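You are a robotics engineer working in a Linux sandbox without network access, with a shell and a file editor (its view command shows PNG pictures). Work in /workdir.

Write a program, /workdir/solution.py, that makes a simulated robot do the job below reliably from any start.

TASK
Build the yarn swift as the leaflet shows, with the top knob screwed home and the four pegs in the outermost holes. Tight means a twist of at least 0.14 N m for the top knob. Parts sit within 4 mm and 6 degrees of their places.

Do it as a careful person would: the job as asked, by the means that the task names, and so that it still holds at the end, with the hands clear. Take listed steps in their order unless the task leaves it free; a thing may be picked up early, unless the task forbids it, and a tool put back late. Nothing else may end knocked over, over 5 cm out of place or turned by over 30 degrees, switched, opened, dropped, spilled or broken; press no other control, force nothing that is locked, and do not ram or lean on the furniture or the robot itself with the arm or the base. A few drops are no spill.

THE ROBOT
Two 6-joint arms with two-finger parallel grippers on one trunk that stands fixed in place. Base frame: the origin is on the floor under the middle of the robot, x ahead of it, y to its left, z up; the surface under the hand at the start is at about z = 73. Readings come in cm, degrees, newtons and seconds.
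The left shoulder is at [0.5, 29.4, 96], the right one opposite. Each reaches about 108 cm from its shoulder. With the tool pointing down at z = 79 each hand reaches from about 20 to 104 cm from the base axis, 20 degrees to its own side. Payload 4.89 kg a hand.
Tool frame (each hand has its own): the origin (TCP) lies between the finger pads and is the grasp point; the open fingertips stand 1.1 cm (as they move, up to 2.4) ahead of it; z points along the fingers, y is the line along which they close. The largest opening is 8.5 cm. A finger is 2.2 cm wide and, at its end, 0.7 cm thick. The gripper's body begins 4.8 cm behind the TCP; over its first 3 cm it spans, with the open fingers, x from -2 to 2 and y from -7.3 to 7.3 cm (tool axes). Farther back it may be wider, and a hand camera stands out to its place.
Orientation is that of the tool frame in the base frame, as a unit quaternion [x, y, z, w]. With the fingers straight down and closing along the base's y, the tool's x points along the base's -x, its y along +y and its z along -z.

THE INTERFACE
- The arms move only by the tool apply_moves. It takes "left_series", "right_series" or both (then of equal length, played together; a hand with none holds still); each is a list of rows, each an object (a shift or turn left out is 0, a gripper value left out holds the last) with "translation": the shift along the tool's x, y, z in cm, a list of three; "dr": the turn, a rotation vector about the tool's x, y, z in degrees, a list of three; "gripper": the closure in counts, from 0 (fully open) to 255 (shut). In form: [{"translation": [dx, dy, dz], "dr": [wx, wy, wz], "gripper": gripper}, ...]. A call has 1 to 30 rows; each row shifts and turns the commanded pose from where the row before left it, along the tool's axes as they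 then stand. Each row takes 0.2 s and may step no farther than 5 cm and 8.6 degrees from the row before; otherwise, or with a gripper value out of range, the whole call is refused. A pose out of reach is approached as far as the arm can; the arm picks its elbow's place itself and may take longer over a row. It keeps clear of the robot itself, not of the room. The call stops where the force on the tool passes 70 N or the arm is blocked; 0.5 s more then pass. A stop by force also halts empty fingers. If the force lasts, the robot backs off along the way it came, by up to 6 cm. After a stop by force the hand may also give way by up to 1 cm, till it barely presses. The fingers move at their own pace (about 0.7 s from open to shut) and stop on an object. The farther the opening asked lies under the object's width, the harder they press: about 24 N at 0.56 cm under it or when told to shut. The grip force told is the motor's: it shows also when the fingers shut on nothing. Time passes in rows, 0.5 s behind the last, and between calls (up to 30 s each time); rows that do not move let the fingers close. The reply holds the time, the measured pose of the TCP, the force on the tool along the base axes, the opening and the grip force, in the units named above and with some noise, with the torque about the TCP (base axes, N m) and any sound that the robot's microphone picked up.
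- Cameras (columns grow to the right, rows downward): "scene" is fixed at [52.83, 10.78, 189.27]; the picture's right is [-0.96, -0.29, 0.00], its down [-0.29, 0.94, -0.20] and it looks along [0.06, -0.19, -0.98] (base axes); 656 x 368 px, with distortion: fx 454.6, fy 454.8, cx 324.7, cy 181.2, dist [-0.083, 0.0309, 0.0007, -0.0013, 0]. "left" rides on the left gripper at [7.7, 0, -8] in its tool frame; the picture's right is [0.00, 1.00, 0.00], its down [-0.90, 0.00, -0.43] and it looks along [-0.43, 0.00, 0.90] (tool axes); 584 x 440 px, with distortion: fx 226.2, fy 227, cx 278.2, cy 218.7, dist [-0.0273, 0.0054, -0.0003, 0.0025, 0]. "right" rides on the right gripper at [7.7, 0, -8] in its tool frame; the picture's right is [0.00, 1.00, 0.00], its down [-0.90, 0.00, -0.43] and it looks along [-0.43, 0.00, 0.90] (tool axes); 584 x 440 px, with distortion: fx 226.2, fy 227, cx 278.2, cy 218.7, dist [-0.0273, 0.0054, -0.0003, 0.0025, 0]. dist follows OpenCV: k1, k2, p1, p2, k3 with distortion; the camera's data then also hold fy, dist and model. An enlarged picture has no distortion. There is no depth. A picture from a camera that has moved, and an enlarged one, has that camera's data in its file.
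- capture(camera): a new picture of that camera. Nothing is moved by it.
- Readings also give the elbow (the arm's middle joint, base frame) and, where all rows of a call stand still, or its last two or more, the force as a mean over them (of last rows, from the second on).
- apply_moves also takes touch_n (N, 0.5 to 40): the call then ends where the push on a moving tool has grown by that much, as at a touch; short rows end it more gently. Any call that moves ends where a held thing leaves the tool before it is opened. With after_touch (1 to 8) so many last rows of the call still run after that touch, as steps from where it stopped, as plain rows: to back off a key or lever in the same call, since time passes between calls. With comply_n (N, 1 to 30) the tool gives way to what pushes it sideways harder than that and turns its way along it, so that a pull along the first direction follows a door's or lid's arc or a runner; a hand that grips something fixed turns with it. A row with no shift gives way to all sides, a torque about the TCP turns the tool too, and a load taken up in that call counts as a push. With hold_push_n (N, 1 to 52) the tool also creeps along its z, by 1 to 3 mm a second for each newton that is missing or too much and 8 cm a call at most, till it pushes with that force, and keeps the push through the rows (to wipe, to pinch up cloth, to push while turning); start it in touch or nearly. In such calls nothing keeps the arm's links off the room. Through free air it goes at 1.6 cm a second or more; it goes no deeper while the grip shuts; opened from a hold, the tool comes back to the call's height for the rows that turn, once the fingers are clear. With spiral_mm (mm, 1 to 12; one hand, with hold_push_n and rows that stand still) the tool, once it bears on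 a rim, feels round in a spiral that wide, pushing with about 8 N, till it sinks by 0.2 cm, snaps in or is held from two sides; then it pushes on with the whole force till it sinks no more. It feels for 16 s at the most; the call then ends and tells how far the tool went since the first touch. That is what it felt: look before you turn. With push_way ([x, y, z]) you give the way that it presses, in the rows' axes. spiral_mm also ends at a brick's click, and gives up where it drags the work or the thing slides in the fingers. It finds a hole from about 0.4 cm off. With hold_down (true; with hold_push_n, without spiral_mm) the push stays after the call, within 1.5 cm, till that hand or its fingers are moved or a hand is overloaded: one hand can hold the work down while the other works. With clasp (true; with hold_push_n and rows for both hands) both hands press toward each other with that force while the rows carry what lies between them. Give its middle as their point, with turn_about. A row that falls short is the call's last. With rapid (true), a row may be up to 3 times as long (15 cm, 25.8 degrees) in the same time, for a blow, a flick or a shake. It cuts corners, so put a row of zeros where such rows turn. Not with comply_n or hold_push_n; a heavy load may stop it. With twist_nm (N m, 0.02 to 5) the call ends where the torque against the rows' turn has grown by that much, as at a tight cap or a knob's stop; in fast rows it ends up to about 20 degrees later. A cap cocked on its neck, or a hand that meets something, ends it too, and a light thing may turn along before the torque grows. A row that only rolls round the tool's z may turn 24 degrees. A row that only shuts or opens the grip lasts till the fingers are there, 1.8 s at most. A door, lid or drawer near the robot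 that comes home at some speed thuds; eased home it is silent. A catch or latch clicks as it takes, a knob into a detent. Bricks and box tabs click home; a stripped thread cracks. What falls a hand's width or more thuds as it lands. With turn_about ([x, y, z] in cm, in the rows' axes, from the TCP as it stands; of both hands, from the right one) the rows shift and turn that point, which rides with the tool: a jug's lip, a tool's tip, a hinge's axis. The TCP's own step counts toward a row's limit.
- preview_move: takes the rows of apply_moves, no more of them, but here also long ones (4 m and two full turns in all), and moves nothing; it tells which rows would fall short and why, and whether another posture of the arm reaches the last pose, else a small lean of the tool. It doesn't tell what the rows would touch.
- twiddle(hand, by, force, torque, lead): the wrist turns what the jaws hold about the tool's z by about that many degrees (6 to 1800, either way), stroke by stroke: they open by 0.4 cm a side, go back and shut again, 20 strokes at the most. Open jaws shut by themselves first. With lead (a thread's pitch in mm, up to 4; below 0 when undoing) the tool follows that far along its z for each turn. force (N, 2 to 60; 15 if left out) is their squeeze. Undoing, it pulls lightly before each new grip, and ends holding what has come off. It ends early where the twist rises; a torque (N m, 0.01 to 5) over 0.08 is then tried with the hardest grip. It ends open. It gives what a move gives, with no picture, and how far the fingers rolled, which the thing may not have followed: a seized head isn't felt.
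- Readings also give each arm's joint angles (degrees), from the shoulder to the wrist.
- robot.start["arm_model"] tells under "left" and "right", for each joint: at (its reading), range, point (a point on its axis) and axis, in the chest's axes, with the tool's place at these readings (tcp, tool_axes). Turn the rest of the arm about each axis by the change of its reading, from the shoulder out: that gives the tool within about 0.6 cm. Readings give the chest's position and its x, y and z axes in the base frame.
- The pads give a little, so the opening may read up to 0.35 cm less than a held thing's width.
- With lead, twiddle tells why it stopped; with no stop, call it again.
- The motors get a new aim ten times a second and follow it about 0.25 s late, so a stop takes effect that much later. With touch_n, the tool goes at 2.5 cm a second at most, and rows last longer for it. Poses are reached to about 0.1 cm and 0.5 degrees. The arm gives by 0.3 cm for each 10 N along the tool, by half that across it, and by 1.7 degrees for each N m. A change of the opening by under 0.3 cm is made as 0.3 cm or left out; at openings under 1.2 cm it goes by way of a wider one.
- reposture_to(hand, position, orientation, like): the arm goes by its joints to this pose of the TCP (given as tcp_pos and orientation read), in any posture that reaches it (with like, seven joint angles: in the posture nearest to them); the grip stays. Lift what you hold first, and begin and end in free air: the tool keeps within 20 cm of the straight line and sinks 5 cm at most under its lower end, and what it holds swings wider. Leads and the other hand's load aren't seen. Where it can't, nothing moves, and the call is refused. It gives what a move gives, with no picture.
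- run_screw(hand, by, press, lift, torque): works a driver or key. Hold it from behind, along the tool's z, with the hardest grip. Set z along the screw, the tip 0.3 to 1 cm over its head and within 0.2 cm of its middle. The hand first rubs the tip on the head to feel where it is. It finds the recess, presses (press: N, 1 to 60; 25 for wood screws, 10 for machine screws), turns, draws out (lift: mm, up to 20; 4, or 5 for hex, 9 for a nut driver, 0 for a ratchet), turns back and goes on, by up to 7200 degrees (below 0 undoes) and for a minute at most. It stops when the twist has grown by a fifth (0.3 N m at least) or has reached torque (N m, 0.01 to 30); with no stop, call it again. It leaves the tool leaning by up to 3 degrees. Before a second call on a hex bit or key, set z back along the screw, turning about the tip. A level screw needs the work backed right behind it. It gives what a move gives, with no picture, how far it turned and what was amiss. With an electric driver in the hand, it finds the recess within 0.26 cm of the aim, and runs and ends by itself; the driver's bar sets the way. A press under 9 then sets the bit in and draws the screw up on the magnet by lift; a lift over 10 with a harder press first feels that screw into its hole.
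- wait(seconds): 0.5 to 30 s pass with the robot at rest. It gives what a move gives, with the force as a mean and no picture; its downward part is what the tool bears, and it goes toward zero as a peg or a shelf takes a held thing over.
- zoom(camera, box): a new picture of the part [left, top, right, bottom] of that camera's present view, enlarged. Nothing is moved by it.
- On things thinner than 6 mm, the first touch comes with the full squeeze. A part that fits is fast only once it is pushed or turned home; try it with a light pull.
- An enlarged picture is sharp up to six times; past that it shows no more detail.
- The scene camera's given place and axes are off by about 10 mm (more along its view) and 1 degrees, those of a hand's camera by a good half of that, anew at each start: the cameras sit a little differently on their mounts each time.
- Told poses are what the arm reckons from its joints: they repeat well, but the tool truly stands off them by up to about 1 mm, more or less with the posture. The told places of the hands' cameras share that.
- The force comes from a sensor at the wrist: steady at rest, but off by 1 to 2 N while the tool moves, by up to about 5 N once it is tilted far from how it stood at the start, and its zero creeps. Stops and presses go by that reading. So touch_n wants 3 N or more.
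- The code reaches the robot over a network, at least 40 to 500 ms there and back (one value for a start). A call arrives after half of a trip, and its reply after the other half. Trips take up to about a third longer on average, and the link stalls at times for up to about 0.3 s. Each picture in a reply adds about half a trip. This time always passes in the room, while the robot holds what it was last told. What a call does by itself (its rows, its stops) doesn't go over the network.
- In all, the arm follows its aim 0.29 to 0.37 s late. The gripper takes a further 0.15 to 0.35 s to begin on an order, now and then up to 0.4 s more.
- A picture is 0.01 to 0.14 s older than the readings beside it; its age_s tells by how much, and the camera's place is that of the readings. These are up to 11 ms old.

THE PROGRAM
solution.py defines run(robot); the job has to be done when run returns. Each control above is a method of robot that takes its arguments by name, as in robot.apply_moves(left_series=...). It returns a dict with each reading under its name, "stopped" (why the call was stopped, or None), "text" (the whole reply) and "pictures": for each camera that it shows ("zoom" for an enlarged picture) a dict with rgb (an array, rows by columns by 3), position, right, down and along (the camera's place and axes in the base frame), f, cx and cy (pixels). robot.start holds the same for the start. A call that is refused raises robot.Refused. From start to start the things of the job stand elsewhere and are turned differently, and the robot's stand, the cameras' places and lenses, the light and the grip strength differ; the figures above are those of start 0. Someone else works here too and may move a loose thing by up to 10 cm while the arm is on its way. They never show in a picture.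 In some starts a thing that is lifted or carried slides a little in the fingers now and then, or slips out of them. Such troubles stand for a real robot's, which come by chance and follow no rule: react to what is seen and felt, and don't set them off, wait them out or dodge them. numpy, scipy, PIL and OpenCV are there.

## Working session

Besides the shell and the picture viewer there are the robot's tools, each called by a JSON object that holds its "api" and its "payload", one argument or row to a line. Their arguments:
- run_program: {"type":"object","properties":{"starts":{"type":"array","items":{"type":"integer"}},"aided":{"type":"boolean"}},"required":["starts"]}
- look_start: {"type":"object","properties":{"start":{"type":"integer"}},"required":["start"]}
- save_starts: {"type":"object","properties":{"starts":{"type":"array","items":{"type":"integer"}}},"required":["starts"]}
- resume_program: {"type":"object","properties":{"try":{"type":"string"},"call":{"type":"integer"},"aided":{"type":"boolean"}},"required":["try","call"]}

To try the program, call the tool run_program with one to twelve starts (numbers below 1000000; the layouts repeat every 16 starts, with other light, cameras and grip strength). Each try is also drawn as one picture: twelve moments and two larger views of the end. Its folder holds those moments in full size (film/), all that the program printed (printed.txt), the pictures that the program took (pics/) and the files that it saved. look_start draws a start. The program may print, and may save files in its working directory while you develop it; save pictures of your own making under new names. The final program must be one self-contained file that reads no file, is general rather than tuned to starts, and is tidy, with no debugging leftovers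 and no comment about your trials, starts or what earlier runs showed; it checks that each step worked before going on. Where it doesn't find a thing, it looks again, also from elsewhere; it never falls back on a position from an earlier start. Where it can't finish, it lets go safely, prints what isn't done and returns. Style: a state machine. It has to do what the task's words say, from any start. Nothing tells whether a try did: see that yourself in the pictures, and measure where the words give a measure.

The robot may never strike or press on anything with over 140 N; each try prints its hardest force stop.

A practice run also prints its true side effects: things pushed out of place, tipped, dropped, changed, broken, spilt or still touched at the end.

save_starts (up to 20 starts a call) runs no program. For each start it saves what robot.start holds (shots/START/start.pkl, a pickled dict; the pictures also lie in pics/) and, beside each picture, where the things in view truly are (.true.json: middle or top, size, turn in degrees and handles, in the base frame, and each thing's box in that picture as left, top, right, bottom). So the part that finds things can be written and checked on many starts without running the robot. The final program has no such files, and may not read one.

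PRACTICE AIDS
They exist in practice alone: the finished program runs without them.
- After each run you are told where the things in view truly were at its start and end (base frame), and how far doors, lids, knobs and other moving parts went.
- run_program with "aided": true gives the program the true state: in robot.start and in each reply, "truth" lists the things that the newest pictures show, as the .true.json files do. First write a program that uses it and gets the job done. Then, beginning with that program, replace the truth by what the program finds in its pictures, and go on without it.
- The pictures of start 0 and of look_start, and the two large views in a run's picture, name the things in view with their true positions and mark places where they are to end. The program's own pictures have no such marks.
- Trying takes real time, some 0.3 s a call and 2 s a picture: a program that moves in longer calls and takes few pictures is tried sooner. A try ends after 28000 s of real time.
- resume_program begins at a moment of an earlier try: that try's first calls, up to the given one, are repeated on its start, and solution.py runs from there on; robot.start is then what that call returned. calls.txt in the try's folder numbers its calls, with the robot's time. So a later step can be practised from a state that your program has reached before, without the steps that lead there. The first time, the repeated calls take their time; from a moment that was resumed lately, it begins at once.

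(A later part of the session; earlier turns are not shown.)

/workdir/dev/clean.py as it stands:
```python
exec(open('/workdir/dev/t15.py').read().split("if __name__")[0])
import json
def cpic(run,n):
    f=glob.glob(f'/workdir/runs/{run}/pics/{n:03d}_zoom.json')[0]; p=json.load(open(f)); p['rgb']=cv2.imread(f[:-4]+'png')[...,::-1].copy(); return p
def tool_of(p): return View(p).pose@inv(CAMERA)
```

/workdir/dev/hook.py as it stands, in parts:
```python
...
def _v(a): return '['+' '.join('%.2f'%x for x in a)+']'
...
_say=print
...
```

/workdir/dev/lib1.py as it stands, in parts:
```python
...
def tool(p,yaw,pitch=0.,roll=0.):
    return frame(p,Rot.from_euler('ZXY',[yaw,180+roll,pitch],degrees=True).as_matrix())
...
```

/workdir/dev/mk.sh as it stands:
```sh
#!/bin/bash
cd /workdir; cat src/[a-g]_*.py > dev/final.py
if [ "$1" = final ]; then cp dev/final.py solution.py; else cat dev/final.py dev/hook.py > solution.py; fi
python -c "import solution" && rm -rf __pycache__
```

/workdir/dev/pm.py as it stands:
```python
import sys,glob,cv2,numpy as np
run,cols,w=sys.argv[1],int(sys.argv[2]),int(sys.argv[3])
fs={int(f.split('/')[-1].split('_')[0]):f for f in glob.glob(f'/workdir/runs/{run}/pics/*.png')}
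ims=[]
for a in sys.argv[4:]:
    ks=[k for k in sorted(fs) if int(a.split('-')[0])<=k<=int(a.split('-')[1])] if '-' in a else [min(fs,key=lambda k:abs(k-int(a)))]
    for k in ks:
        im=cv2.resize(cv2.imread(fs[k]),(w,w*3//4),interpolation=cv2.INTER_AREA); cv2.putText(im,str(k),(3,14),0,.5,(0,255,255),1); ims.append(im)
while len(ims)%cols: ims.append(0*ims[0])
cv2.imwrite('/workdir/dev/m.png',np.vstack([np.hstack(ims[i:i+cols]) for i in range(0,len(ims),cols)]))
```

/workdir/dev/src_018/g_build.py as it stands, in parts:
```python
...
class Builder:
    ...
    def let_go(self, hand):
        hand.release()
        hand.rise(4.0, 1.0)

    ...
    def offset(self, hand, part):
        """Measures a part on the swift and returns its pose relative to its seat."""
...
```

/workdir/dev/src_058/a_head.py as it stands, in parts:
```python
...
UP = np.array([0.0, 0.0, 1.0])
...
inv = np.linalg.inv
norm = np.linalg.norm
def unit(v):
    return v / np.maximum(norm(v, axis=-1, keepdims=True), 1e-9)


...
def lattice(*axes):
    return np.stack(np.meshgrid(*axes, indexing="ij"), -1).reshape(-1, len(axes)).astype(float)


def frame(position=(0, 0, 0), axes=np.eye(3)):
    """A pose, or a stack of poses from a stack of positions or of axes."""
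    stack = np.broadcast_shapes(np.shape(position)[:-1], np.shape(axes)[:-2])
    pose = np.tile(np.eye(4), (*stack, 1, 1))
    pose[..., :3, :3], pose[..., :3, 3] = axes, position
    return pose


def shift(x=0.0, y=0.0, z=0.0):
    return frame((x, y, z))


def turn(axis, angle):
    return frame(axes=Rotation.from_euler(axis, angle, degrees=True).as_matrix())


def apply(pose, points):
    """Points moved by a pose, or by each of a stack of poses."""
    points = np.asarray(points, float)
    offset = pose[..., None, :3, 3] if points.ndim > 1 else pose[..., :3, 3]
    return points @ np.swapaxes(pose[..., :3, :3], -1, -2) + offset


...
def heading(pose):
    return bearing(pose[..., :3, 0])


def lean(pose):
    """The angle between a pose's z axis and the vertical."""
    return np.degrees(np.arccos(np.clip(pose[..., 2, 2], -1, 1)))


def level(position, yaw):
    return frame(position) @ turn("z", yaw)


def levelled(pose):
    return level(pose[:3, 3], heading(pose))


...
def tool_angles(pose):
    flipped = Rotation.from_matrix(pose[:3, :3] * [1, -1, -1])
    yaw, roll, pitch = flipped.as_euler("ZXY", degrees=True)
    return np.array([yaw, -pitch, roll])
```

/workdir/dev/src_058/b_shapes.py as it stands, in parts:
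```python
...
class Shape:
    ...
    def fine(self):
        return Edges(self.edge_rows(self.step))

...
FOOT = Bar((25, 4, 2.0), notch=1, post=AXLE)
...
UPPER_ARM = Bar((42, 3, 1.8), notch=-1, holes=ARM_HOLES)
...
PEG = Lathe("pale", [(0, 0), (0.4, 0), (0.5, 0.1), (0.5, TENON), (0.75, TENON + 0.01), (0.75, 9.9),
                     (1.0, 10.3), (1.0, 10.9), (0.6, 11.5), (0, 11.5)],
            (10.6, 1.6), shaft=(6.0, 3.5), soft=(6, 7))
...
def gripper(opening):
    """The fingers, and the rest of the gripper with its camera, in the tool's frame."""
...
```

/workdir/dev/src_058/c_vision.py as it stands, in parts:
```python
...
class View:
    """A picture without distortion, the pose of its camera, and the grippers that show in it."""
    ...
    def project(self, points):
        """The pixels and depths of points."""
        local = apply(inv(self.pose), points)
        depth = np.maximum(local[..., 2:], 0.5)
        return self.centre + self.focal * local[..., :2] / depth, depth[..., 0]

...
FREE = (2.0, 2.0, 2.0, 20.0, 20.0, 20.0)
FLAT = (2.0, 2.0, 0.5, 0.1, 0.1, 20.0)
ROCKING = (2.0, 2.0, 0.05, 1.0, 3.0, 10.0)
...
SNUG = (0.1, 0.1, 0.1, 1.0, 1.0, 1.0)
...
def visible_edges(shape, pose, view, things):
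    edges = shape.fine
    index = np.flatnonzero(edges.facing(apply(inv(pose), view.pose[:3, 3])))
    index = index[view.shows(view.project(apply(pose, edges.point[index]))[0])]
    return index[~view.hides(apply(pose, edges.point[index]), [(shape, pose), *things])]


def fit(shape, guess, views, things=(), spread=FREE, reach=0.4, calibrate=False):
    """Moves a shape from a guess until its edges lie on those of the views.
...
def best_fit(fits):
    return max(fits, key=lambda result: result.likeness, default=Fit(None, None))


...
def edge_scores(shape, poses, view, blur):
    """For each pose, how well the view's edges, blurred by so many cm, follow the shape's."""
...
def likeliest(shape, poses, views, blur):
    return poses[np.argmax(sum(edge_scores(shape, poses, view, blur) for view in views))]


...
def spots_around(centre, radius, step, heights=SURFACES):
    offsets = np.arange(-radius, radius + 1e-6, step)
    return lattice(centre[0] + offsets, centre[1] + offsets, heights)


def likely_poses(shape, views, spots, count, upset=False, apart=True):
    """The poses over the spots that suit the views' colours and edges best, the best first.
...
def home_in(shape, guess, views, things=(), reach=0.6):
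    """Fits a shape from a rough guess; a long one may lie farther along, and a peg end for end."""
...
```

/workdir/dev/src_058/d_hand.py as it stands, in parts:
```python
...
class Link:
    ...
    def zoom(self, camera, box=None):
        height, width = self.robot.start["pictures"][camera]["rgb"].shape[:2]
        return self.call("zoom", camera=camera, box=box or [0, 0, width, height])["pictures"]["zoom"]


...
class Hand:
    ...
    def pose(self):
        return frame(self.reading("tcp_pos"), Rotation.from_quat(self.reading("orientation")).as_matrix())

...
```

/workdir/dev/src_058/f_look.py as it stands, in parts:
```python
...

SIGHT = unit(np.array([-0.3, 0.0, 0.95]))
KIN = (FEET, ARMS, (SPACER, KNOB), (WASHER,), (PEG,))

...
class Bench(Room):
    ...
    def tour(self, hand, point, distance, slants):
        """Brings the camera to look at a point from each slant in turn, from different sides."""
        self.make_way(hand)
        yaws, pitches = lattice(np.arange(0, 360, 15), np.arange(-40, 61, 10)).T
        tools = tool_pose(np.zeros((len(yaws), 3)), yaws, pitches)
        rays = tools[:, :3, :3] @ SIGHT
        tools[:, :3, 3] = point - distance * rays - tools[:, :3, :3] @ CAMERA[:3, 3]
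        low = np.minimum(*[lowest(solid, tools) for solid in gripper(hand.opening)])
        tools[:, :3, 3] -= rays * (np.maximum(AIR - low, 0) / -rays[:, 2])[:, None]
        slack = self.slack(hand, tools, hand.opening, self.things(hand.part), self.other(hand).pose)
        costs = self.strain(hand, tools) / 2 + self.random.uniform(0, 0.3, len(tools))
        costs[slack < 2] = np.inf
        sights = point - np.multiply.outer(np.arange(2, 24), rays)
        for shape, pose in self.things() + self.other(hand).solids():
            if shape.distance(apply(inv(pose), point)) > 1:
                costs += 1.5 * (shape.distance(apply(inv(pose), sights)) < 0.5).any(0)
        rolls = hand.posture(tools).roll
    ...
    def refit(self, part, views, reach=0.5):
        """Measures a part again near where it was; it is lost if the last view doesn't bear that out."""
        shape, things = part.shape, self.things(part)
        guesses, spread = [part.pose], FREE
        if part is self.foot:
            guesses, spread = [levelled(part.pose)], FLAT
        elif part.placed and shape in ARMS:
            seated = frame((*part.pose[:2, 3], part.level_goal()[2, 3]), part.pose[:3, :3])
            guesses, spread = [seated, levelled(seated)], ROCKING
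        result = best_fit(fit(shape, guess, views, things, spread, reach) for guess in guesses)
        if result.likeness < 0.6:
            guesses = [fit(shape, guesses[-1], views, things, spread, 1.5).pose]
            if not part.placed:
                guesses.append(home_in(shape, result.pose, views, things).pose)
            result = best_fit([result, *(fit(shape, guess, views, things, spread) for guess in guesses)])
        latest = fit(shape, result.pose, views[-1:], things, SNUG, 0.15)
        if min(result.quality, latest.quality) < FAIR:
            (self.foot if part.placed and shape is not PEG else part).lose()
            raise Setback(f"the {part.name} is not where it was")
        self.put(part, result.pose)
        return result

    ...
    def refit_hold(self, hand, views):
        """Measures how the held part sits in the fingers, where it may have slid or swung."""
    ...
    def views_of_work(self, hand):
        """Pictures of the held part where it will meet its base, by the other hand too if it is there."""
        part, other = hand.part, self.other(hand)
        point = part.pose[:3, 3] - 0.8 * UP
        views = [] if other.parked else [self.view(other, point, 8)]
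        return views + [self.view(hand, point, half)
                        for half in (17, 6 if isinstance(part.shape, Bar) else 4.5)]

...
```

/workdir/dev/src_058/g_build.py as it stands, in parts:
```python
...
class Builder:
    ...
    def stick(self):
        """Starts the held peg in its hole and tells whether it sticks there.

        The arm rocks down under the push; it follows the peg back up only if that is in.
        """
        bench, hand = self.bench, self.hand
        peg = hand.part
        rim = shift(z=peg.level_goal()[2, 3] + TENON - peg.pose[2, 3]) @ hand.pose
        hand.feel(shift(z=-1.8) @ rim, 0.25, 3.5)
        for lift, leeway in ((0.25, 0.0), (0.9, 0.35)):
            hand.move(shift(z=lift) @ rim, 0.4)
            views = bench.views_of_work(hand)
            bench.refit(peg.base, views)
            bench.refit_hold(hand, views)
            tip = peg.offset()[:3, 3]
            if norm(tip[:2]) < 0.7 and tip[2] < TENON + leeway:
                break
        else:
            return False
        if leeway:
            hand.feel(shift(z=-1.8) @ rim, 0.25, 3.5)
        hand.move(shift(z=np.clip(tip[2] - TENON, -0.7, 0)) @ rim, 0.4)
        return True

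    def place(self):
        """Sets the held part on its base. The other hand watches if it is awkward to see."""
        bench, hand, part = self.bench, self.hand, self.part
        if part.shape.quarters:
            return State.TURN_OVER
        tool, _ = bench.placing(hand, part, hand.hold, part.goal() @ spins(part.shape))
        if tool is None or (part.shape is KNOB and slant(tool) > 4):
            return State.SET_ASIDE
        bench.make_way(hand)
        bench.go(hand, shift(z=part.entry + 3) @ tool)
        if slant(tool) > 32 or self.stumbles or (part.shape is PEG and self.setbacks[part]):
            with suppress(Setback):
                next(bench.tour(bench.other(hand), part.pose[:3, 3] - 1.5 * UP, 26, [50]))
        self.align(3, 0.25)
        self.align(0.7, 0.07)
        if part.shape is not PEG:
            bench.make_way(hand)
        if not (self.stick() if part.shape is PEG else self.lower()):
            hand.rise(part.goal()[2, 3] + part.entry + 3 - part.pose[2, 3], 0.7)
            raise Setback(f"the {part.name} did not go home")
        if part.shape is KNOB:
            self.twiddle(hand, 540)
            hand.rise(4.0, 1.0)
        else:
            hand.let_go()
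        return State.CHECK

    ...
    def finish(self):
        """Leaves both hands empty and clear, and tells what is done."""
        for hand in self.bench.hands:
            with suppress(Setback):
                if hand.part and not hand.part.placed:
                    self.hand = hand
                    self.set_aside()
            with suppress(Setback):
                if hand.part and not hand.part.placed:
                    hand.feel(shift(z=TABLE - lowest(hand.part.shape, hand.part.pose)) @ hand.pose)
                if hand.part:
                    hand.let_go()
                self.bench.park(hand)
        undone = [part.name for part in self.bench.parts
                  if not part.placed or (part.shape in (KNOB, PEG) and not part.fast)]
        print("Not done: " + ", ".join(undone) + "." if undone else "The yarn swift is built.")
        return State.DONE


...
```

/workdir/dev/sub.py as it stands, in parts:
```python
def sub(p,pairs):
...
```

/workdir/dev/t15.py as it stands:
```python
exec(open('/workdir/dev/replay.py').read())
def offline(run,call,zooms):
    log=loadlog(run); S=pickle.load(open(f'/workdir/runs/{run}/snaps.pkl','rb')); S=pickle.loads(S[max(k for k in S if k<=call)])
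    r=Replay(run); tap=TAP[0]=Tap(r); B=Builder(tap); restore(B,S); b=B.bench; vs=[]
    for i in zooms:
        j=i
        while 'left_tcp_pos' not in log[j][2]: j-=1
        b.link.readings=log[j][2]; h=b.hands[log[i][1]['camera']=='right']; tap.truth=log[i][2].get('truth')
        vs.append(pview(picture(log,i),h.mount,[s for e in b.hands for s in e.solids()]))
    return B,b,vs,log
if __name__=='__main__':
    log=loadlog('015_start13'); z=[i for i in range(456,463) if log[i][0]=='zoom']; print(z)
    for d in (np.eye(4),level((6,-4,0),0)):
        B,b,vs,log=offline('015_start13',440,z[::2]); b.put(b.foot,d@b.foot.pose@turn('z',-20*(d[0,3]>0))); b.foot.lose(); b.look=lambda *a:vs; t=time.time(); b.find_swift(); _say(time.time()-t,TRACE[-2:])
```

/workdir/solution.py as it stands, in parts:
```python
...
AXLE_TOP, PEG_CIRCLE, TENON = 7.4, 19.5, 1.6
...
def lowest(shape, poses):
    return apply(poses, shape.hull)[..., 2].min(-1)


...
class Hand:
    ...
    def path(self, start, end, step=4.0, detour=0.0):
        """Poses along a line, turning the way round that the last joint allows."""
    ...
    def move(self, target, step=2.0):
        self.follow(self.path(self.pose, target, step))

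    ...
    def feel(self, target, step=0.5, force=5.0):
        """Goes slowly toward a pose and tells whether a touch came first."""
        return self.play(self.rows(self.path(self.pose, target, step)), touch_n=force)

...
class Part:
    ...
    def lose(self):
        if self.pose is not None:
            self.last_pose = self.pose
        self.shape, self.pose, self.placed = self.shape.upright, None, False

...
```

View /workdir/dev/m.png

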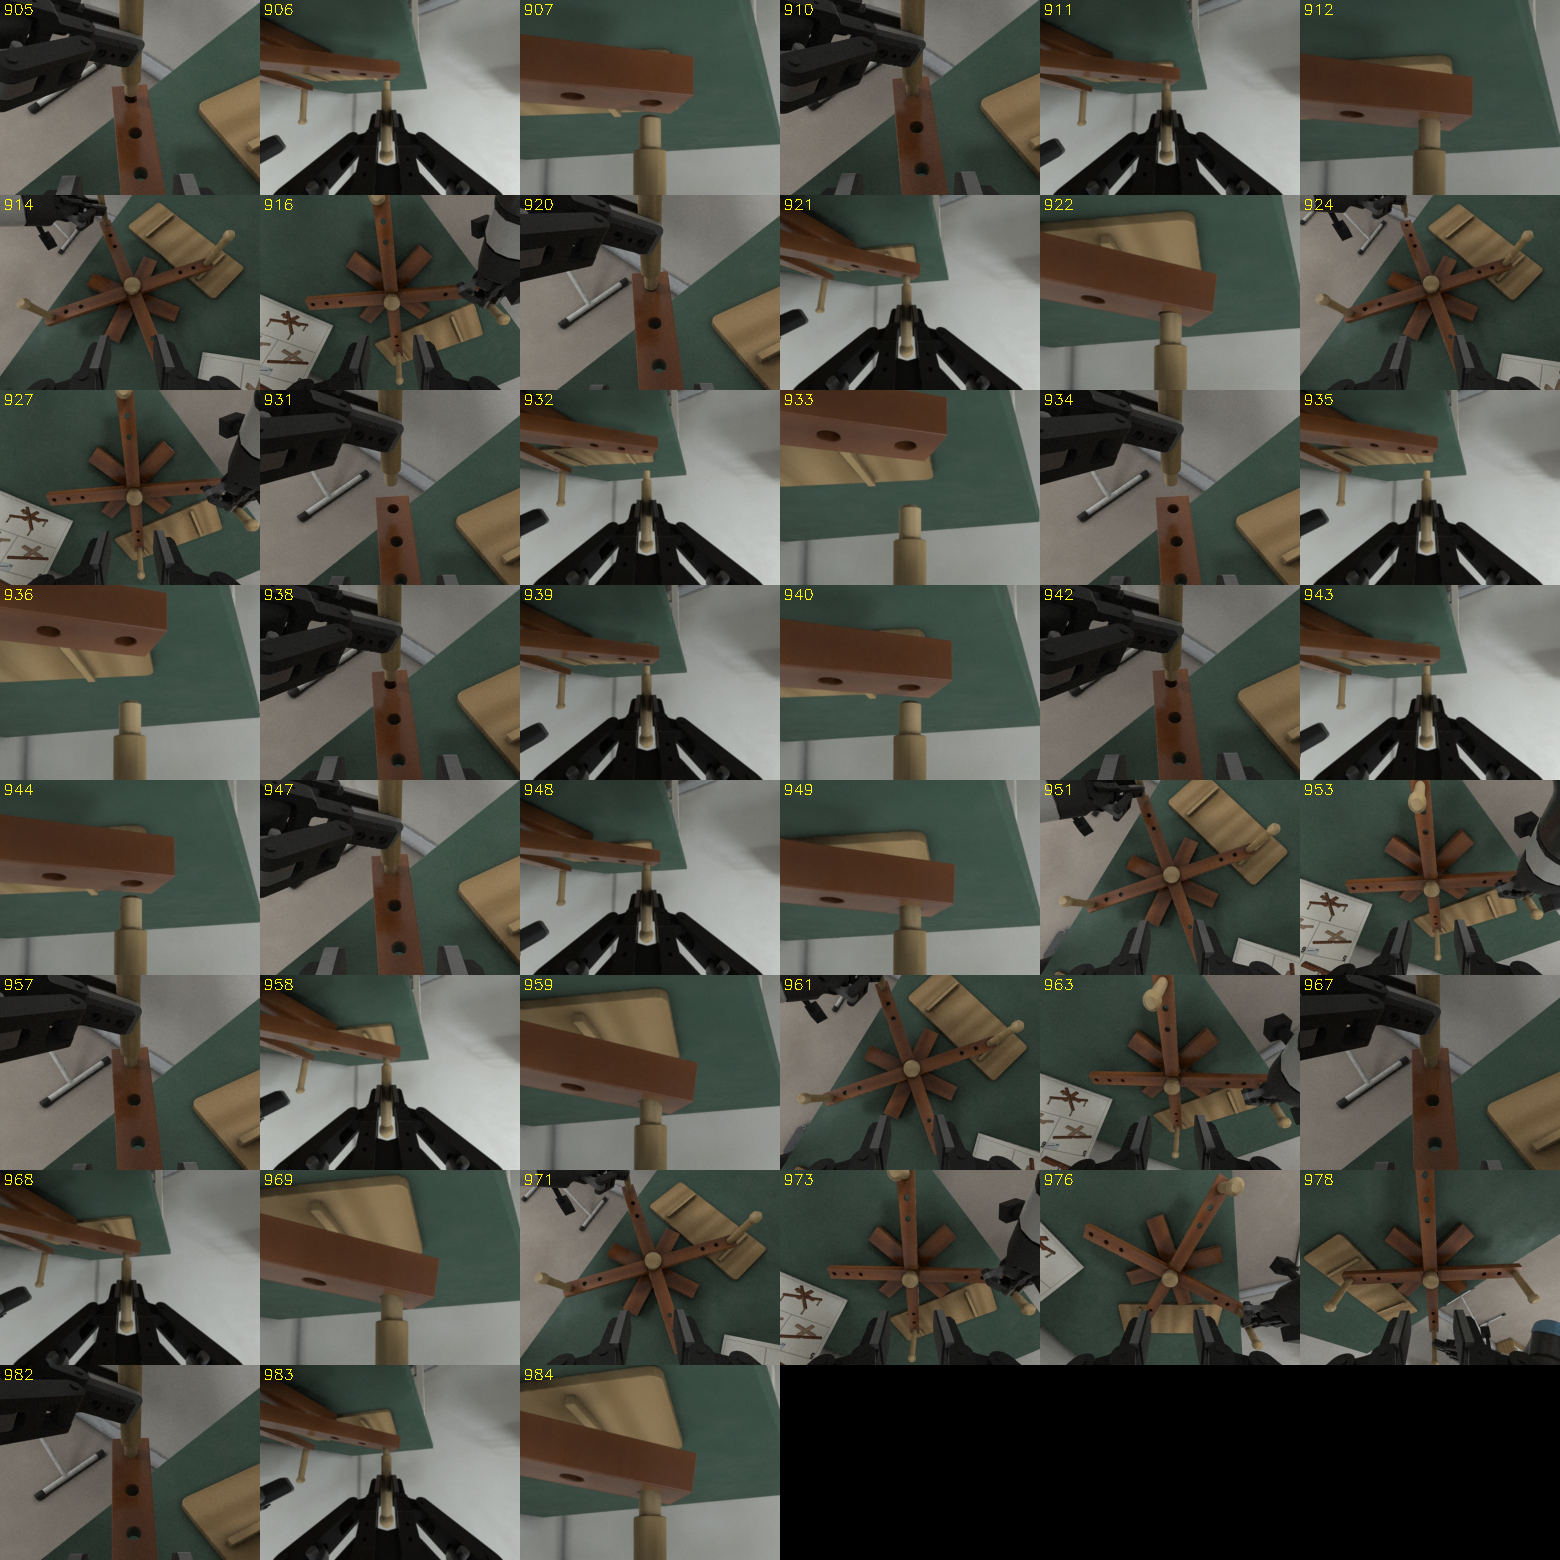

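```bash
cd /workdir && dev/mk.sh >/dev/null; cat > dev/v5.py <<'E'
exec(open('/workdir/dev/clean.py').read())
run='058_start226'
def V(n):
    p=cpic(run,n); T_=tool_of(p); return View(p,np.eye(4),[(s,T_) for s in gripper(1.5)]),T_
for ns in ((906,907),(911,912),(943,944),(948,949)):
    vs=[V(n)[0] for n in ns]; tool=V(ns[0])[1]; _say(ns,_v(tool[:3,3]),_v(tool_angles(tool)))
    x,y,yaw,rock=lattice(np.arange(-2,2.1,.4),np.arange(-2,2.1,.4),np.arange(-8,9,2),np.arange(-6,7,1)).T
    end=level((62,28.5,77.8),113)
    poses=end@level(np.column_stack([x,y,0*x]),yaw)@shift(x=-19.5)@turn('y',rock)
    g=likeliest(UPPER_ARM,poses,vs,.2); f=fit(UPPER_ARM,g,vs,(),FREE,.5)
    x,y,z=lattice(*[np.arange(-2,2.1,.2)]*3).T
    pg=fit(PEG,likeliest(PEG,frame(np.column_stack([x,y,z]))@levelled(f.pose@shift(19.5,0,1.8)),vs,.15),vs,[(UPPER_ARM,f.pose)])
    th=[(PEG,pg.pose)]
    f=fit(UPPER_ARM,f.pose,vs,th,FREE,.3); l=fit(UPPER_ARM,f.pose,vs[-1:],th,SNUG,.15); l0=fit(UPPER_ARM,f.pose,vs[:1],th,SNUG,.15)
    _say('  arm q%.2f'%f.quality,_v(f.pose[:3,3]),'y%.1f l%.1f'%(heading(f.pose),lean(f.pose)),'last %.2f n%d'%(l.quality,len(l.marks[0][1])),'wide %.2f n%d'%(l0.quality,len(l0.marks[0][1])),'peg %.2f'%pg.quality,_v((inv(f.pose)@pg.pose)[:3,3]))
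E
python dev/v5.py; grep -n "refit(" src/*.py | cut -c1-150
```

```text
(906, 907) [70.08 39.44 86.41] [-160.04 -59.35 0.30]
src/f_look.py:250:    def refit(self, part, views, reach=0.5):
src/f_look.py:274:        self.refit(part.base, views)
src/f_look.py:277:            self.refit(self.foot, views)
src/f_look.py:284:        self.refit(part.base, views)
src/f_look.py:328:            self.refit(arms[0], views)
src/f_look.py:334:        self.put(foot, grounded(self.refit(foot, views).pose))
src/f_look.py:378:        self.refit(part, [*views, self.view(hand, part.middle, frame_size(part.shape))])
src/g_build.py:116:        bench.refit(foot, views)
src/g_build.py:131:                bench.refit(foot, bench.look_at(hand, FOOT, foot.pose))
src/g_build.py:157:        bench.refit(part, views)
src/g_build.py:237:        bench.refit(arm, views)
src/g_build.py:244:        bench.refit(self.foot, views)
src/g_build.py:245:        bench.refit(arm, views)
src/g_build.py:304:            bench.refit(peg.base, views)
src/g_build.py:434:            bench.refit(grasp.part.base, views)
src/g_build.py:435:            bench.refit(grasp.part, views)Traceback (most recent call last):
  File "/workdir/dev/v5.py", line 15, in <module>
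    _say('  arm q%.2f'%f.quality,_v(f.pose[:3,3]),'y%.1f l%.1f'%(heading(f.pose),lean(f.pose)),'last %.2f n%d'%(l.quality,len(l.marks[0][1])),'wide %.2f n%d'%(l0.quality,len(l0.marks[0][1])),'peg %.2f'%pg.quality,_v((inv(f.pose)@pg.pose)[:3,3]))
                                                                                                                              ~~~~~~~^^^
IndexError: list index out of range
```

```bash
cd /workdir && python - <<'E'
s=open('dev/v5.py').read()
s=s.replace("    end=level((62,28.5,77.8),113)","    v=vs[1]; r=v.pose[:3,:3]@np.append((v.size/2-v.centre)/v.focal,1); c=v.pose[:3,3]+r*(79.6-v.pose[2,3])/r[2]; _say(c); end=level((*c[:2],77.8),113)").replace("np.arange(-8,9,2)","np.arange(-30,31,3)")
open('dev/v5.py','w').write(s)
E
python dev/v5.py
```

```text
(906, 907) [70.08 39.44 86.41] [-160.04 -59.35 0.30]
[72.15 40.31 79.6 ]
  arm q0.23 [88.19 30.42 78.17] y142.8 l5.6 last 0.23 n265 wide 0.23 n735 peg 0.62 [18.22 0.84 0.26]
(911, 912) [70.14 39.50 86.01] [-160.07 -59.30 0.39]
[70.96 39.92 79.6 ]
  arm q0.24 [87.49 30.46 78.13] y143.5 l5.2 last 0.19 n261 wide 0.25 n735 peg 0.57 [17.45 -0.11 0.25]
(943, 944) [70.40 40.15 86.40] [-160.43 -59.70 0.17]
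[72.45 40.98 79.6 ]
  arm q0.23 [88.41 30.96 78.12] y142.3 l5.8 last 0.22 n263 wide 0.23 n735 peg 0.58 [18.25 0.79 0.30]
(948, 949) [70.35 40.15 86.01] [-160.40 -59.55 0.33]
[71.24 40.56 79.6 ]
  arm q0.35 [89.97 27.09 77.77] y141.9 l10.5 last 0.50 n75 wide 0.30 n353 peg 0.53 [21.95 -0.99 0.21]
```

```bash
cd /workdir && python - <<'E'
s=open('dev/v5.py').read()
s=s.replace("_say(c); end=level((*c[:2],77.8),113)","x,y,z=lattice(*[np.arange(-4,4.1,.3)]*2,np.arange(-2,2,.2)).T; p0=fit(PEG,likeliest(PEG,frame(c+np.column_stack([x,y,z])),vs,.15),vs); c=apply(tool,(0,0,1.5)); _say(c,p0.pose[:3,3],p0.quality); end=level((*c[:2],77.8),113)")
open('dev/v5.py','w').write(s)
E
python dev/v5.py; python dev/pm.py 058_start226 3 500 906 907 910 911 912 914
```

```text
(906, 907) [70.08 39.44 86.41] [-160.04 -59.35 0.30]
[71.3  39.88 85.64] [73.42 40.79 80.12] 0.6538289782643507Traceback (most recent call last):
  File "/workdir/dev/v5.py", line 9, in <module>
    poses=end@level(np.column_stack([x,y,0*x]),yaw)@shift(x=-19.5)@turn('y',rock)
              ~~~~~^^^^^^^^^^^^^^^^^^^^^^^^^^^^^^^^
  File "/workdir/src/a_head.py", line 83, in level
    return frame(position) @ turn("z", yaw)
           ~~~~~~~~~~~~~~~~^~~~~~~~~~~~~~~~
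ValueError: operands could not be broadcast together with remapped shapes [original->remapped]: (14580,4,4)->(14580,newaxis,newaxis) (33033,4,4)->(33033,newaxis,newaxis)  and requested shape (4,4)
```

View /workdir/dev/m.png

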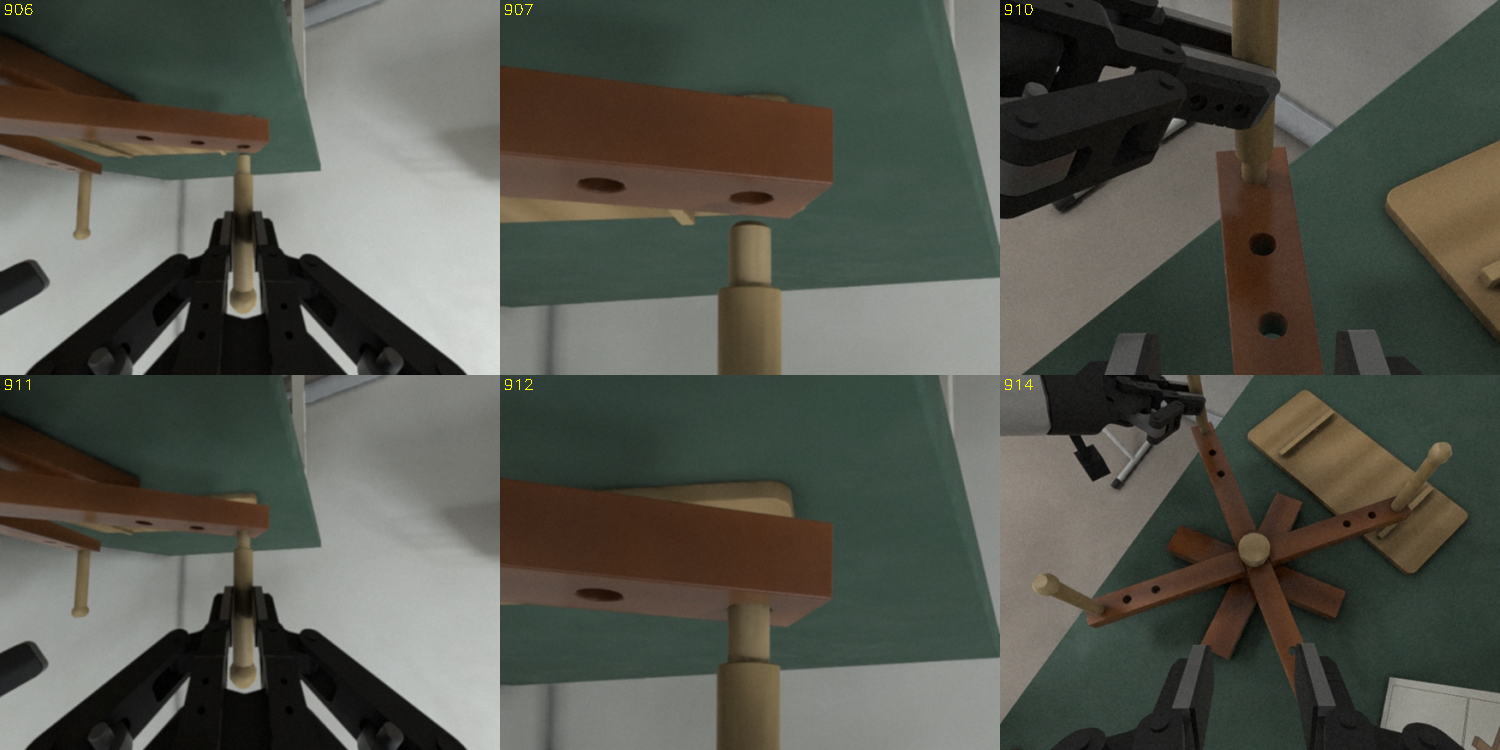

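```bash
cd /workdir && python - <<'E'
s=open('dev/v5.py').read()
s=s.replace("x,y,z=lattice(*[np.arange(-4,4.1,.3)]*2,np.arange(-2,2,.2)).T; p0=fit(PEG,likeliest(PEG,frame(c+np.column_stack([x,y,z])),vs,.15),vs); c=apply(tool,(0,0,1.5));","p0=fit(PEG,likeliest(PEG,frame(c+lattice(*[np.arange(-4,4.1,.3)]*2,np.arange(-2,2,.2))),vs,.15),vs); c=p0.pose[:3,3];").replace("np.arange(-30,31,3)","np.arange(-30,31,3)")
s+='''    if ns[0] in (911,948):
        for nm,g in (('prev',prev),('lev',levelled(prev))):
          for reach in (.5,1.5):
            r=fit(UPPER_ARM,g,vs,th,ROCKING,reach); _say('   from',nm,reach,'q%.2f L%.2f'%(r.quality,r.likeness),'last %.2f'%fit(UPPER_ARM,r.pose,vs[-1:],th,SNUG,.15).quality,_v(apply(r.pose,(19.5,0,1.8))),_v(apply(f.pose,(19.5,0,1.8))))
    prev=f.pose
'''
open('dev/v5.py','w').write(s)
E
python dev/v5.py
```

```text
(906, 907) [70.08 39.44 86.41] [-160.04 -59.35 0.30]
[73.42 40.79 80.12] [73.42 40.79 80.12] 0.6538289782643507
  arm q0.23 [88.24 30.46 78.15] y143.1 l5.7 last 0.23 n265 wide 0.23 n735 peg 0.61 [18.22 0.78 0.26]
(911, 912) [70.14 39.50 86.01] [-160.07 -59.30 0.39]
[72.13 40.32 79.82] [72.13 40.32 79.82] 0.4303415740669861
  arm q0.25 [88.52 30.38 78.00] y142.5 l5.0 last 0.21 n252 wide 0.25 n719 peg 0.42 [19.20 2.15 0.24]
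   from prev 0.5 q0.24 L0.31 last 0.21 [72.58 41.83 81.69] [73.21 42.08 81.46]
   from prev 1.5 q0.18 L0.11 last 0.20 [73.34 42.05 81.43] [73.21 42.08 81.46]
   from lev 0.5 q0.16 L0.20 last 0.18 [73.00 42.27 79.73] [73.21 42.08 81.46]
   from lev 1.5 q0.15 L0.18 last 0.19 [74.14 42.79 79.32] [73.21 42.08 81.46]
(943, 944) [70.40 40.15 86.40] [-160.43 -59.70 0.17]
[73.69 41.48 80.15] [73.69 41.48 80.15] 0.6448292889367425
  arm q0.23 [88.60 31.60 78.07] y145.0 l5.8 last 0.21 n270 wide 0.24 n735 peg 0.53 [18.13 0.66 0.30]
(948, 949) [70.35 40.15 86.01] [-160.40 -59.55 0.33]
[73.72 41.48 79.74] [73.72 41.48 79.74] 0.6139953669475964
  arm q0.29 [89.63 26.50 79.20] y139.6 l9.6 last 0.64 n71 wide 0.23 n351 peg 0.63 [21.85 -1.04 0.17]
   from prev 0.5 q0.24 L0.34 last 0.19 [73.76 42.88 81.55] [75.02 39.34 81.46]
   from prev 1.5 q0.19 L0.25 last 0.20 [75.12 43.54 81.14] [75.02 39.34 81.46]
   from lev 0.5 q0.15 L0.19 last 0.17 [71.98 42.58 80.20] [75.02 39.34 81.46]
   from lev 1.5 q0.17 L0.23 last 0.19 [72.93 42.58 80.03] [75.02 39.34 81.46]
```

```bash
cd /workdir && sed -i 's/np.arange(-30,31,3),np.arange(-6,7,1)/np.arange(-60,0,2),np.arange(-3,4,1)/; s/c=p0.pose\[:3,3\]/c=p0.pose[:3,3]/; s/ _say(c,p0.pose\[:3,3\],p0.quality);/ c=apply(tool,(0,0,0))+(3.34,1.35,0);/' dev/v5.py; python dev/v5.py
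```

```text
(906, 907) [70.08 39.44 86.41] [-160.04 -59.35 0.30]
  arm q0.30 [82.24 23.93 77.65] y108.7 l5.7 last 0.28 n213 wide 0.30 n410 peg 0.65 [18.65 2.66 3.65]
(911, 912) [70.14 39.50 86.01] [-160.07 -59.30 0.39]
  arm q0.42 [82.34 23.98 77.88] y118.4 l13.9 last 0.48 n167 wide 0.42 n410 peg 0.44 [19.19 1.68 1.77]
   from prev 0.5 q0.22 L0.23 last 0.24 [75.10 42.17 78.66] [73.43 41.35 79.44]
   from prev 1.5 q0.24 L0.23 last 0.24 [74.34 41.75 79.19] [73.43 41.35 79.44]
   from lev 0.5 q0.23 L0.22 last 0.24 [78.15 43.12 78.73] [73.43 41.35 79.44]
   from lev 1.5 q0.23 L0.24 last 0.21 [74.89 41.90 79.39] [73.43 41.35 79.44]
(943, 944) [70.40 40.15 86.40] [-160.43 -59.70 0.17]
  arm q0.27 [82.51 24.64 77.75] y109.7 l3.8 last 0.27 n213 wide 0.27 n419 peg 0.64 [18.64 2.51 3.58]
(948, 949) [70.35 40.15 86.01] [-160.40 -59.55 0.33]
  arm q0.31 [82.28 24.47 77.94] y113.6 l8.4 last 0.32 n176 wide 0.32 n403 peg 0.62 [19.00 1.32 1.82]
   from prev 0.5 q0.24 L0.24 last 0.26 [74.61 42.52 78.79] [74.70 42.46 79.53]
   from prev 1.5 q0.19 L0.21 last 0.20 [74.64 42.47 79.33] [74.70 42.46 79.53]
   from lev 0.5 q0.24 L0.25 last 0.21 [75.53 42.79 79.58] [74.70 42.46 79.53]
   from lev 1.5 q0.26 L0.25 last 0.24 [74.67 42.42 79.69] [74.70 42.46 79.53]
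```

```bash
cd /workdir && cat > dev/v5.py <<'E'
exec(open('/workdir/dev/clean.py').read())
run='058_start226'
def V(n):
    p=cpic(run,n); T_=tool_of(p); return View(p,np.eye(4),[(s,T_) for s in gripper(1.5)]),T_
for ns in ((906,907),(911,912),(943,944),(948,949)):
    vs=[V(n)[0] for n in ns]; tool=V(ns[0])[1]; c=tool[:3,3]+(3.34,1.35,-6.29)
    pg=fit(PEG,frame(c),vs); th=[(PEG,pg.pose)]
    z,yaw,rock=lattice(np.arange(-1.5,1.1,.15),np.arange(50,130,2),np.arange(-4,5,1)).T
    poses=level(c+np.outer(z,UP),yaw)@turn('y',rock)@shift(-19.5,0,-1.8)
    sc=sum(edge_scores(UPPER_ARM,poses,v,.15) for v in vs)
    f=best_fit(fit(UPPER_ARM,poses[i],vs,th,FREE,.3) for i in np.argsort(-sc)[:200:20])
    l=fit(UPPER_ARM,f.pose,vs[-1:],th,SNUG,.15); l0=fit(UPPER_ARM,f.pose,vs[:1],th,SNUG,.15)
    _say(ns,'arm q%.2f L%.2f'%(f.quality,f.likeness),_v(f.pose[:3,3]),'y%.1f l%.1f'%(heading(f.pose),lean(f.pose)),'last %.2f n%d'%(l.quality,len(l.marks[0][1])),'wide %.2f n%d'%(l0.quality,len(l0.marks[0][1])),'peg %.2f'%pg.quality,_v((inv(f.pose)@pg.pose)[:3,3]))
    if ns[0] in (911,948):
        for nm,g in (('prev',prev),('lev',levelled(prev))):
          for reach in (.5,1.5):
            r=fit(UPPER_ARM,g,vs,th,ROCKING,reach); _say('   from',nm,reach,'q%.2f L%.2f'%(r.quality,r.likeness),'last %.2f'%fit(UPPER_ARM,r.pose,vs[-1:],th,SNUG,.15).quality,_v(apply(r.pose,(19.5,0,1.8))),_v(apply(f.pose,(19.5,0,1.8))))
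    prev=f.pose
E
python dev/v5.py
```

```text
(906, 907) arm q0.30 L0.25 [84.91 25.29 76.69] y126.9 l4.2 last 0.32 n214 wide 0.29 n544 peg 0.65 [19.42 -0.27 2.48]
(911, 912) arm q0.23 L0.23 [85.44 25.23 78.04] y127.0 l1.2 last 0.25 n210 wide 0.21 n547 peg 0.61 [19.56 -0.01 2.08]
   from prev 0.5 q0.25 L0.22 last 0.29 [72.19 40.28 79.83] [73.68 40.84 79.43]
   from prev 1.5 q0.25 L0.22 last 0.30 [71.96 40.03 79.92] [73.68 40.84 79.43]
   from lev 0.5 q0.17 L0.17 last 0.20 [72.68 40.75 78.73] [73.68 40.84 79.43]
   from lev 1.5 q0.22 L0.19 last 0.24 [74.37 41.75 78.43] [73.68 40.84 79.43]
(943, 944) arm q0.23 L0.22 [84.87 26.11 76.78] y129.5 l5.8 last 0.21 n208 wide 0.25 n589 peg 0.63 [19.15 -1.05 2.04]
(948, 949) arm q0.27 L0.24 [84.63 26.08 76.45] y129.7 l5.3 last 0.29 n199 wide 0.27 n586 peg 0.63 [19.04 -1.42 1.56]
   from prev 0.5 q0.27 L0.23 last 0.34 [71.66 40.47 80.34] [72.36 40.91 80.04]
   from prev 1.5 q0.25 L0.22 last 0.29 [72.29 40.39 80.16] [72.36 40.91 80.04]
   from lev 0.5 q0.19 L0.18 last 0.20 [71.85 40.77 78.80] [72.36 40.91 80.04]
   from lev 1.5 q0.18 L0.18 last 0.21 [74.99 41.68 77.78] [72.36 40.91 80.04]
```

```bash
cd /workdir && cat > dev/v6.py <<'E'
exec(open('/workdir/dev/clean.py').read())
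run='058_start226'
def V(n,o=1.5):
    p=cpic(run,n); T_=tool_of(p); return View(p,np.eye(4),[(s,T_) for s in gripper(o)])
vs=[V(914,3),V(916,3)]
for g in likely_poses(UPPER_ARM,vs,spots_around((73,20),8,.6,[77.8]),2,apart=True):
    f=home_in(UPPER_ARM,g,vs); _say(f.quality,_v(f.pose[:3,3]),heading(f.pose),lean(f.pose))
ims=[]
for n in (906,907):
    v=V(n); im=cpic(run,n)['rgb'][...,::-1].copy(); _say(v.focal,v.centre,v.size)
    for yaw,col in ((80,(255,0,0)),(95,(0,255,255))):
        P=level((73.42,40.79,79.5),yaw)@shift(-19.5,0,-1.8)
        for p in v.project(apply(P,UPPER_ARM.fine.point[visible_edges(UPPER_ARM,P,v,[])]))[0]: cv2.circle(im,tuple(p.astype(int).tolist()),1,col,-1)
    ims.append(im)
cv2.imwrite('/workdir/dev/m.png',np.hstack(ims))
E
python dev/v6.py
```

```text
0.5902049595271878 [73.33 20.44 78.43] 5.42469989305162 0.10951187032247753
0.5903679768839138 [73.33 20.44 78.43] 5.425356609500843 0.10985257668438941
218.6 [281.8 219.7] [584 443]
709.9 [284.4 385.1] [584 443]
```

View /workdir/dev/m.png

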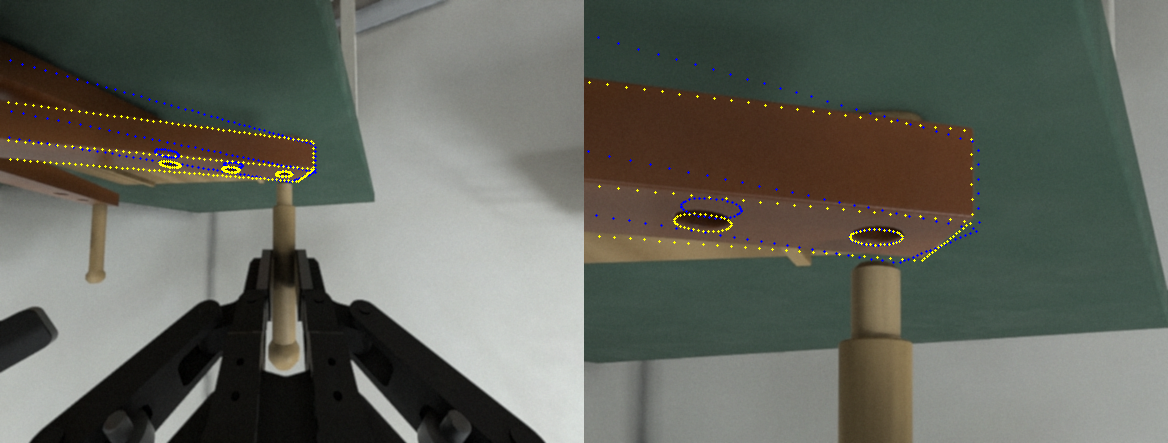

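```bash
cd /workdir && python - <<'E'
s=open('dev/v5.py').read()
s=s.replace("np.arange(50,130,2)","np.arange(92,100,1)")
open('dev/v5.py','w').write(s)
E
python dev/v5.py
```

```text
(906, 907) arm q0.70 L0.35 [75.30 21.41 77.52] y95.5 l0.5 last 0.69 n160 wide 0.68 n281 peg 0.65 [19.48 0.00 2.51]
(911, 912) arm q0.71 L0.35 [75.18 21.46 77.64] y94.9 l1.4 last 0.73 n146 wide 0.70 n266 peg 0.61 [19.53 -0.17 1.64]
   from prev 0.5 q0.31 L0.16 last 0.30 [73.62 40.98 79.46] [73.49 40.84 79.87]
   from prev 1.5 q0.70 L0.35 last 0.71 [73.48 40.84 79.87] [73.49 40.84 79.87]
   from lev 0.5 q0.24 L0.12 last 0.21 [73.96 41.09 79.19] [73.49 40.84 79.87]
   from lev 1.5 q0.46 L0.23 last 0.38 [76.22 42.01 78.51] [73.49 40.84 79.87]
(943, 944) arm q0.71 L0.36 [75.22 22.09 77.56] y94.3 l0.4 last 0.71 n161 wide 0.69 n280 peg 0.63 [19.47 0.02 2.52]
(948, 949) arm q0.73 L0.37 [75.11 22.09 77.67] y94.2 l2.2 last 0.77 n145 wide 0.72 n265 peg 0.63 [19.51 -0.05 1.32]
   from prev 0.5 q0.26 L0.13 last 0.25 [73.19 41.32 79.72] [73.67 41.45 80.22]
   from prev 1.5 q0.52 L0.26 last 0.41 [76.07 42.50 79.08] [73.67 41.45 80.22]
   from lev 0.5 q0.21 L0.11 last 0.26 [73.47 41.41 79.64] [73.67 41.45 80.22]
   from lev 1.5 q0.52 L0.26 last 0.43 [76.05 42.49 79.09] [73.67 41.45 80.22]
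```

```bash
cd /workdir && ls runs/058_start228/pics/*.png | sed 's/.*\///; s/_.*//' | sort -n | awk '$1>120 && $1<193' | tr '\n' ' '; cat >> dev/v5.py <<'E'
    if ns[0] in (911,948):
        g=likeliest(UPPER_ARM,levelled(pp)@turn('y',np.arange(-4,4.1,.25)),vs,.15); r=fit(UPPER_ARM,g,vs,th,ROCKING,.5); _say('   ROCKED q%.2f'%r.quality,_v(apply(r.pose,(19.5,0,1.8))))
    pp=prev
E
python dev/v5.py | grep ROCKED; cat > dev/v7.py <<'E'
exec(open('/workdir/dev/clean.py').read())
run='058_start228'
def V(n,o=4):
    p=cpic(run,n); T_=tool_of(p); return View(p,np.eye(4),[(s,T_) for s in gripper(o)])
fs=sorted(int(f.split('/')[-1].split('_')[0]) for f in glob.glob(f'/workdir/runs/{run}/pics/*zoom.png'))
for n in [n for n in fs if 150<n<167]+[187,191,196,213,227]:
    vs=[V(n)]
    f=best_fit(fit(FOOT,g,vs,(),FLAT,.8) for g in likely_poses(FOOT,vs,spots_around((68,2),10,.6,[73.2]),3))
    if f.pose is not None: _say(n,'%.2f'%f.quality,_v(f.pose[:3,3]),'%.1f'%heading(f.pose),_v(tool_of(cpic(run,n))[:3,3]))
E
python dev/v7.py
```

```text
121 123 127 129 131 133 139 158 160 163 166 174 187 188 191 192    ROCKED q0.70 [73.45 40.82 79.88]
   ROCKED q0.72 [73.65 41.43 80.23]
158 0.70 [62.93 -2.46 73.07] 42.1 [60.35 -5.28 90.72]
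160 0.74 [62.19 -3.75 72.95] 42.0 [59.29 -1.18 90.72]
187 0.71 [67.71 -7.53 73.28] 39.6 [51.37 -17.48 80.69]
191 0.12 [72.83 -8.52 73.01] 64.9 [64.69 -5.73 86.31]
196 0.18 [61.89 8.34 72.91] 88.4 [61.96 5.98 101.71]
213 0.26 [65.94 0.61 72.98] 44.7 [65.93 -4.16 102.29]
227 0.64 [67.18 -7.54 73.38] 39.6 [52.85 -24.15 102.90]
```

```bash
cd /workdir && python - <<'E'
import sys; sys.path.insert(0,'dev')
from sub import sub
sub('src/f_look.py',[
('SIGHT = unit(np.array([-0.3, 0.0, 0.95]))\n','SIGHT, SIGHT_PAST_PART = unit(np.array([(-0.3, 0.0, 0.95), (-0.36, 0.55, 0.93)]))\n'),
('''        rays = tools[:, :3, :3] @ SIGHT
''','''        rays = tools[:, :3, :3] @ (SIGHT_PAST_PART if hand.part else SIGHT)
'''),
('''        tools[:, :3, 3] -= rays * (np.maximum''','''        if hand.part:
            low = np.minimum(low, lowest(hand.part.shape, tools @ hand.hold))
        tools[:, :3, 3] -= rays * (np.maximum'''),
('''            guesses, spread = [seated, levelled(seated)], ROCKING
''','''            rocked = likeliest(shape, levelled(seated) @ turn("y", np.arange(-4, 4.1, 0.25)), views, 0.15)
            guesses, spread = [seated, rocked, levelled(seated)], ROCKING
''')])
sub('src/g_build.py',[
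(('''        hand.feel(shift(z=-1.8) @ rim, 0.25, 3.5)
        for lift''','''    def place(self):'''),'''
        def push():
            hand.feel(shift(z=-1.8) @ rim, 0.25, 3.5)

        push()
        for lift, leeway in ((0.25, 0.0), (0.9, 0.35)):
            hand.move(shift(z=lift) @ rim, 0.4)
            views = bench.views_of_work(hand)
            try:
                bench.refit(peg.base, views)
                bench.refit_hold(hand, views)
            except Setback:
                push()
                hand.move(shift(z=-0.3) @ rim, 0.4)
                hand.let_go()
                peg.lose()
                raise
            tip = peg.offset()[:3, 3]
            if norm(tip[:2]) < 0.7 and tip[2] < TENON + leeway:
                break
        else:
            return False
        if leeway:
            push()
        hand.move(shift(z=np.clip(tip[2] - TENON, -0.7, 0)) @ rim, 0.4)
        return True

'''),
('''back up only if that is in.
''','''back up only if that is in.
        Where that can't be seen, the peg is left there, since lifting it might tip the swift.
''')])
E
cat dev/sub.py; sed -n '/def stick/,/def place/p' src/g_build.py; grep -n -A3 "^def unit" src/a_head.py; awk 'length>110' src/*.py; dev/mk.sh; echo "UNTIL=1" >> solution.py
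```

```text
def sub(p,pairs):
    s=open(p).read()
    for a,b in pairs:
        if isinstance(a,tuple):
            i=s.index(a[0]); j=s.index(a[1],i); s=s[:i]+b+s[j:]; continue
        assert s.count(a)==1,(p,a,s.count(a))
        s=s.replace(a,b)
    open(p,'w').write(s)
    def stick(self):
        """Starts the held peg in its hole and tells whether it sticks there.

        The arm rocks down under the push; it follows the peg back up only if that is in.
        Where that can't be seen, the peg is left there, since lifting it might tip the swift.
        """
        bench, hand = self.bench, self.hand
        peg = hand.part
        rim = shift(z=peg.level_goal()[2, 3] + TENON - peg.pose[2, 3]) @ hand.pose

        def push():
            hand.feel(shift(z=-1.8) @ rim, 0.25, 3.5)

        push()
        for lift, leeway in ((0.25, 0.0), (0.9, 0.35)):
            hand.move(shift(z=lift) @ rim, 0.4)
            views = bench.views_of_work(hand)
            try:
                bench.refit(peg.base, views)
                bench.refit_hold(hand, views)
            except Setback:
                push()
                hand.move(shift(z=-0.3) @ rim, 0.4)
                hand.let_go()
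                peg.lose()
                raise
            tip = peg.offset()[:3, 3]
            if norm(tip[:2]) < 0.7 and tip[2] < TENON + leeway:
                break
        else:
            return False
        if leeway:
            push()
        hand.move(shift(z=np.clip(tip[2] - TENON, -0.7, 0)) @ rim, 0.4)
        return True

    def place(self):
34:def unit(v):
35-    return v / np.maximum(norm(v, axis=-1, keepdims=True), 1e-9)
36-
37-
```

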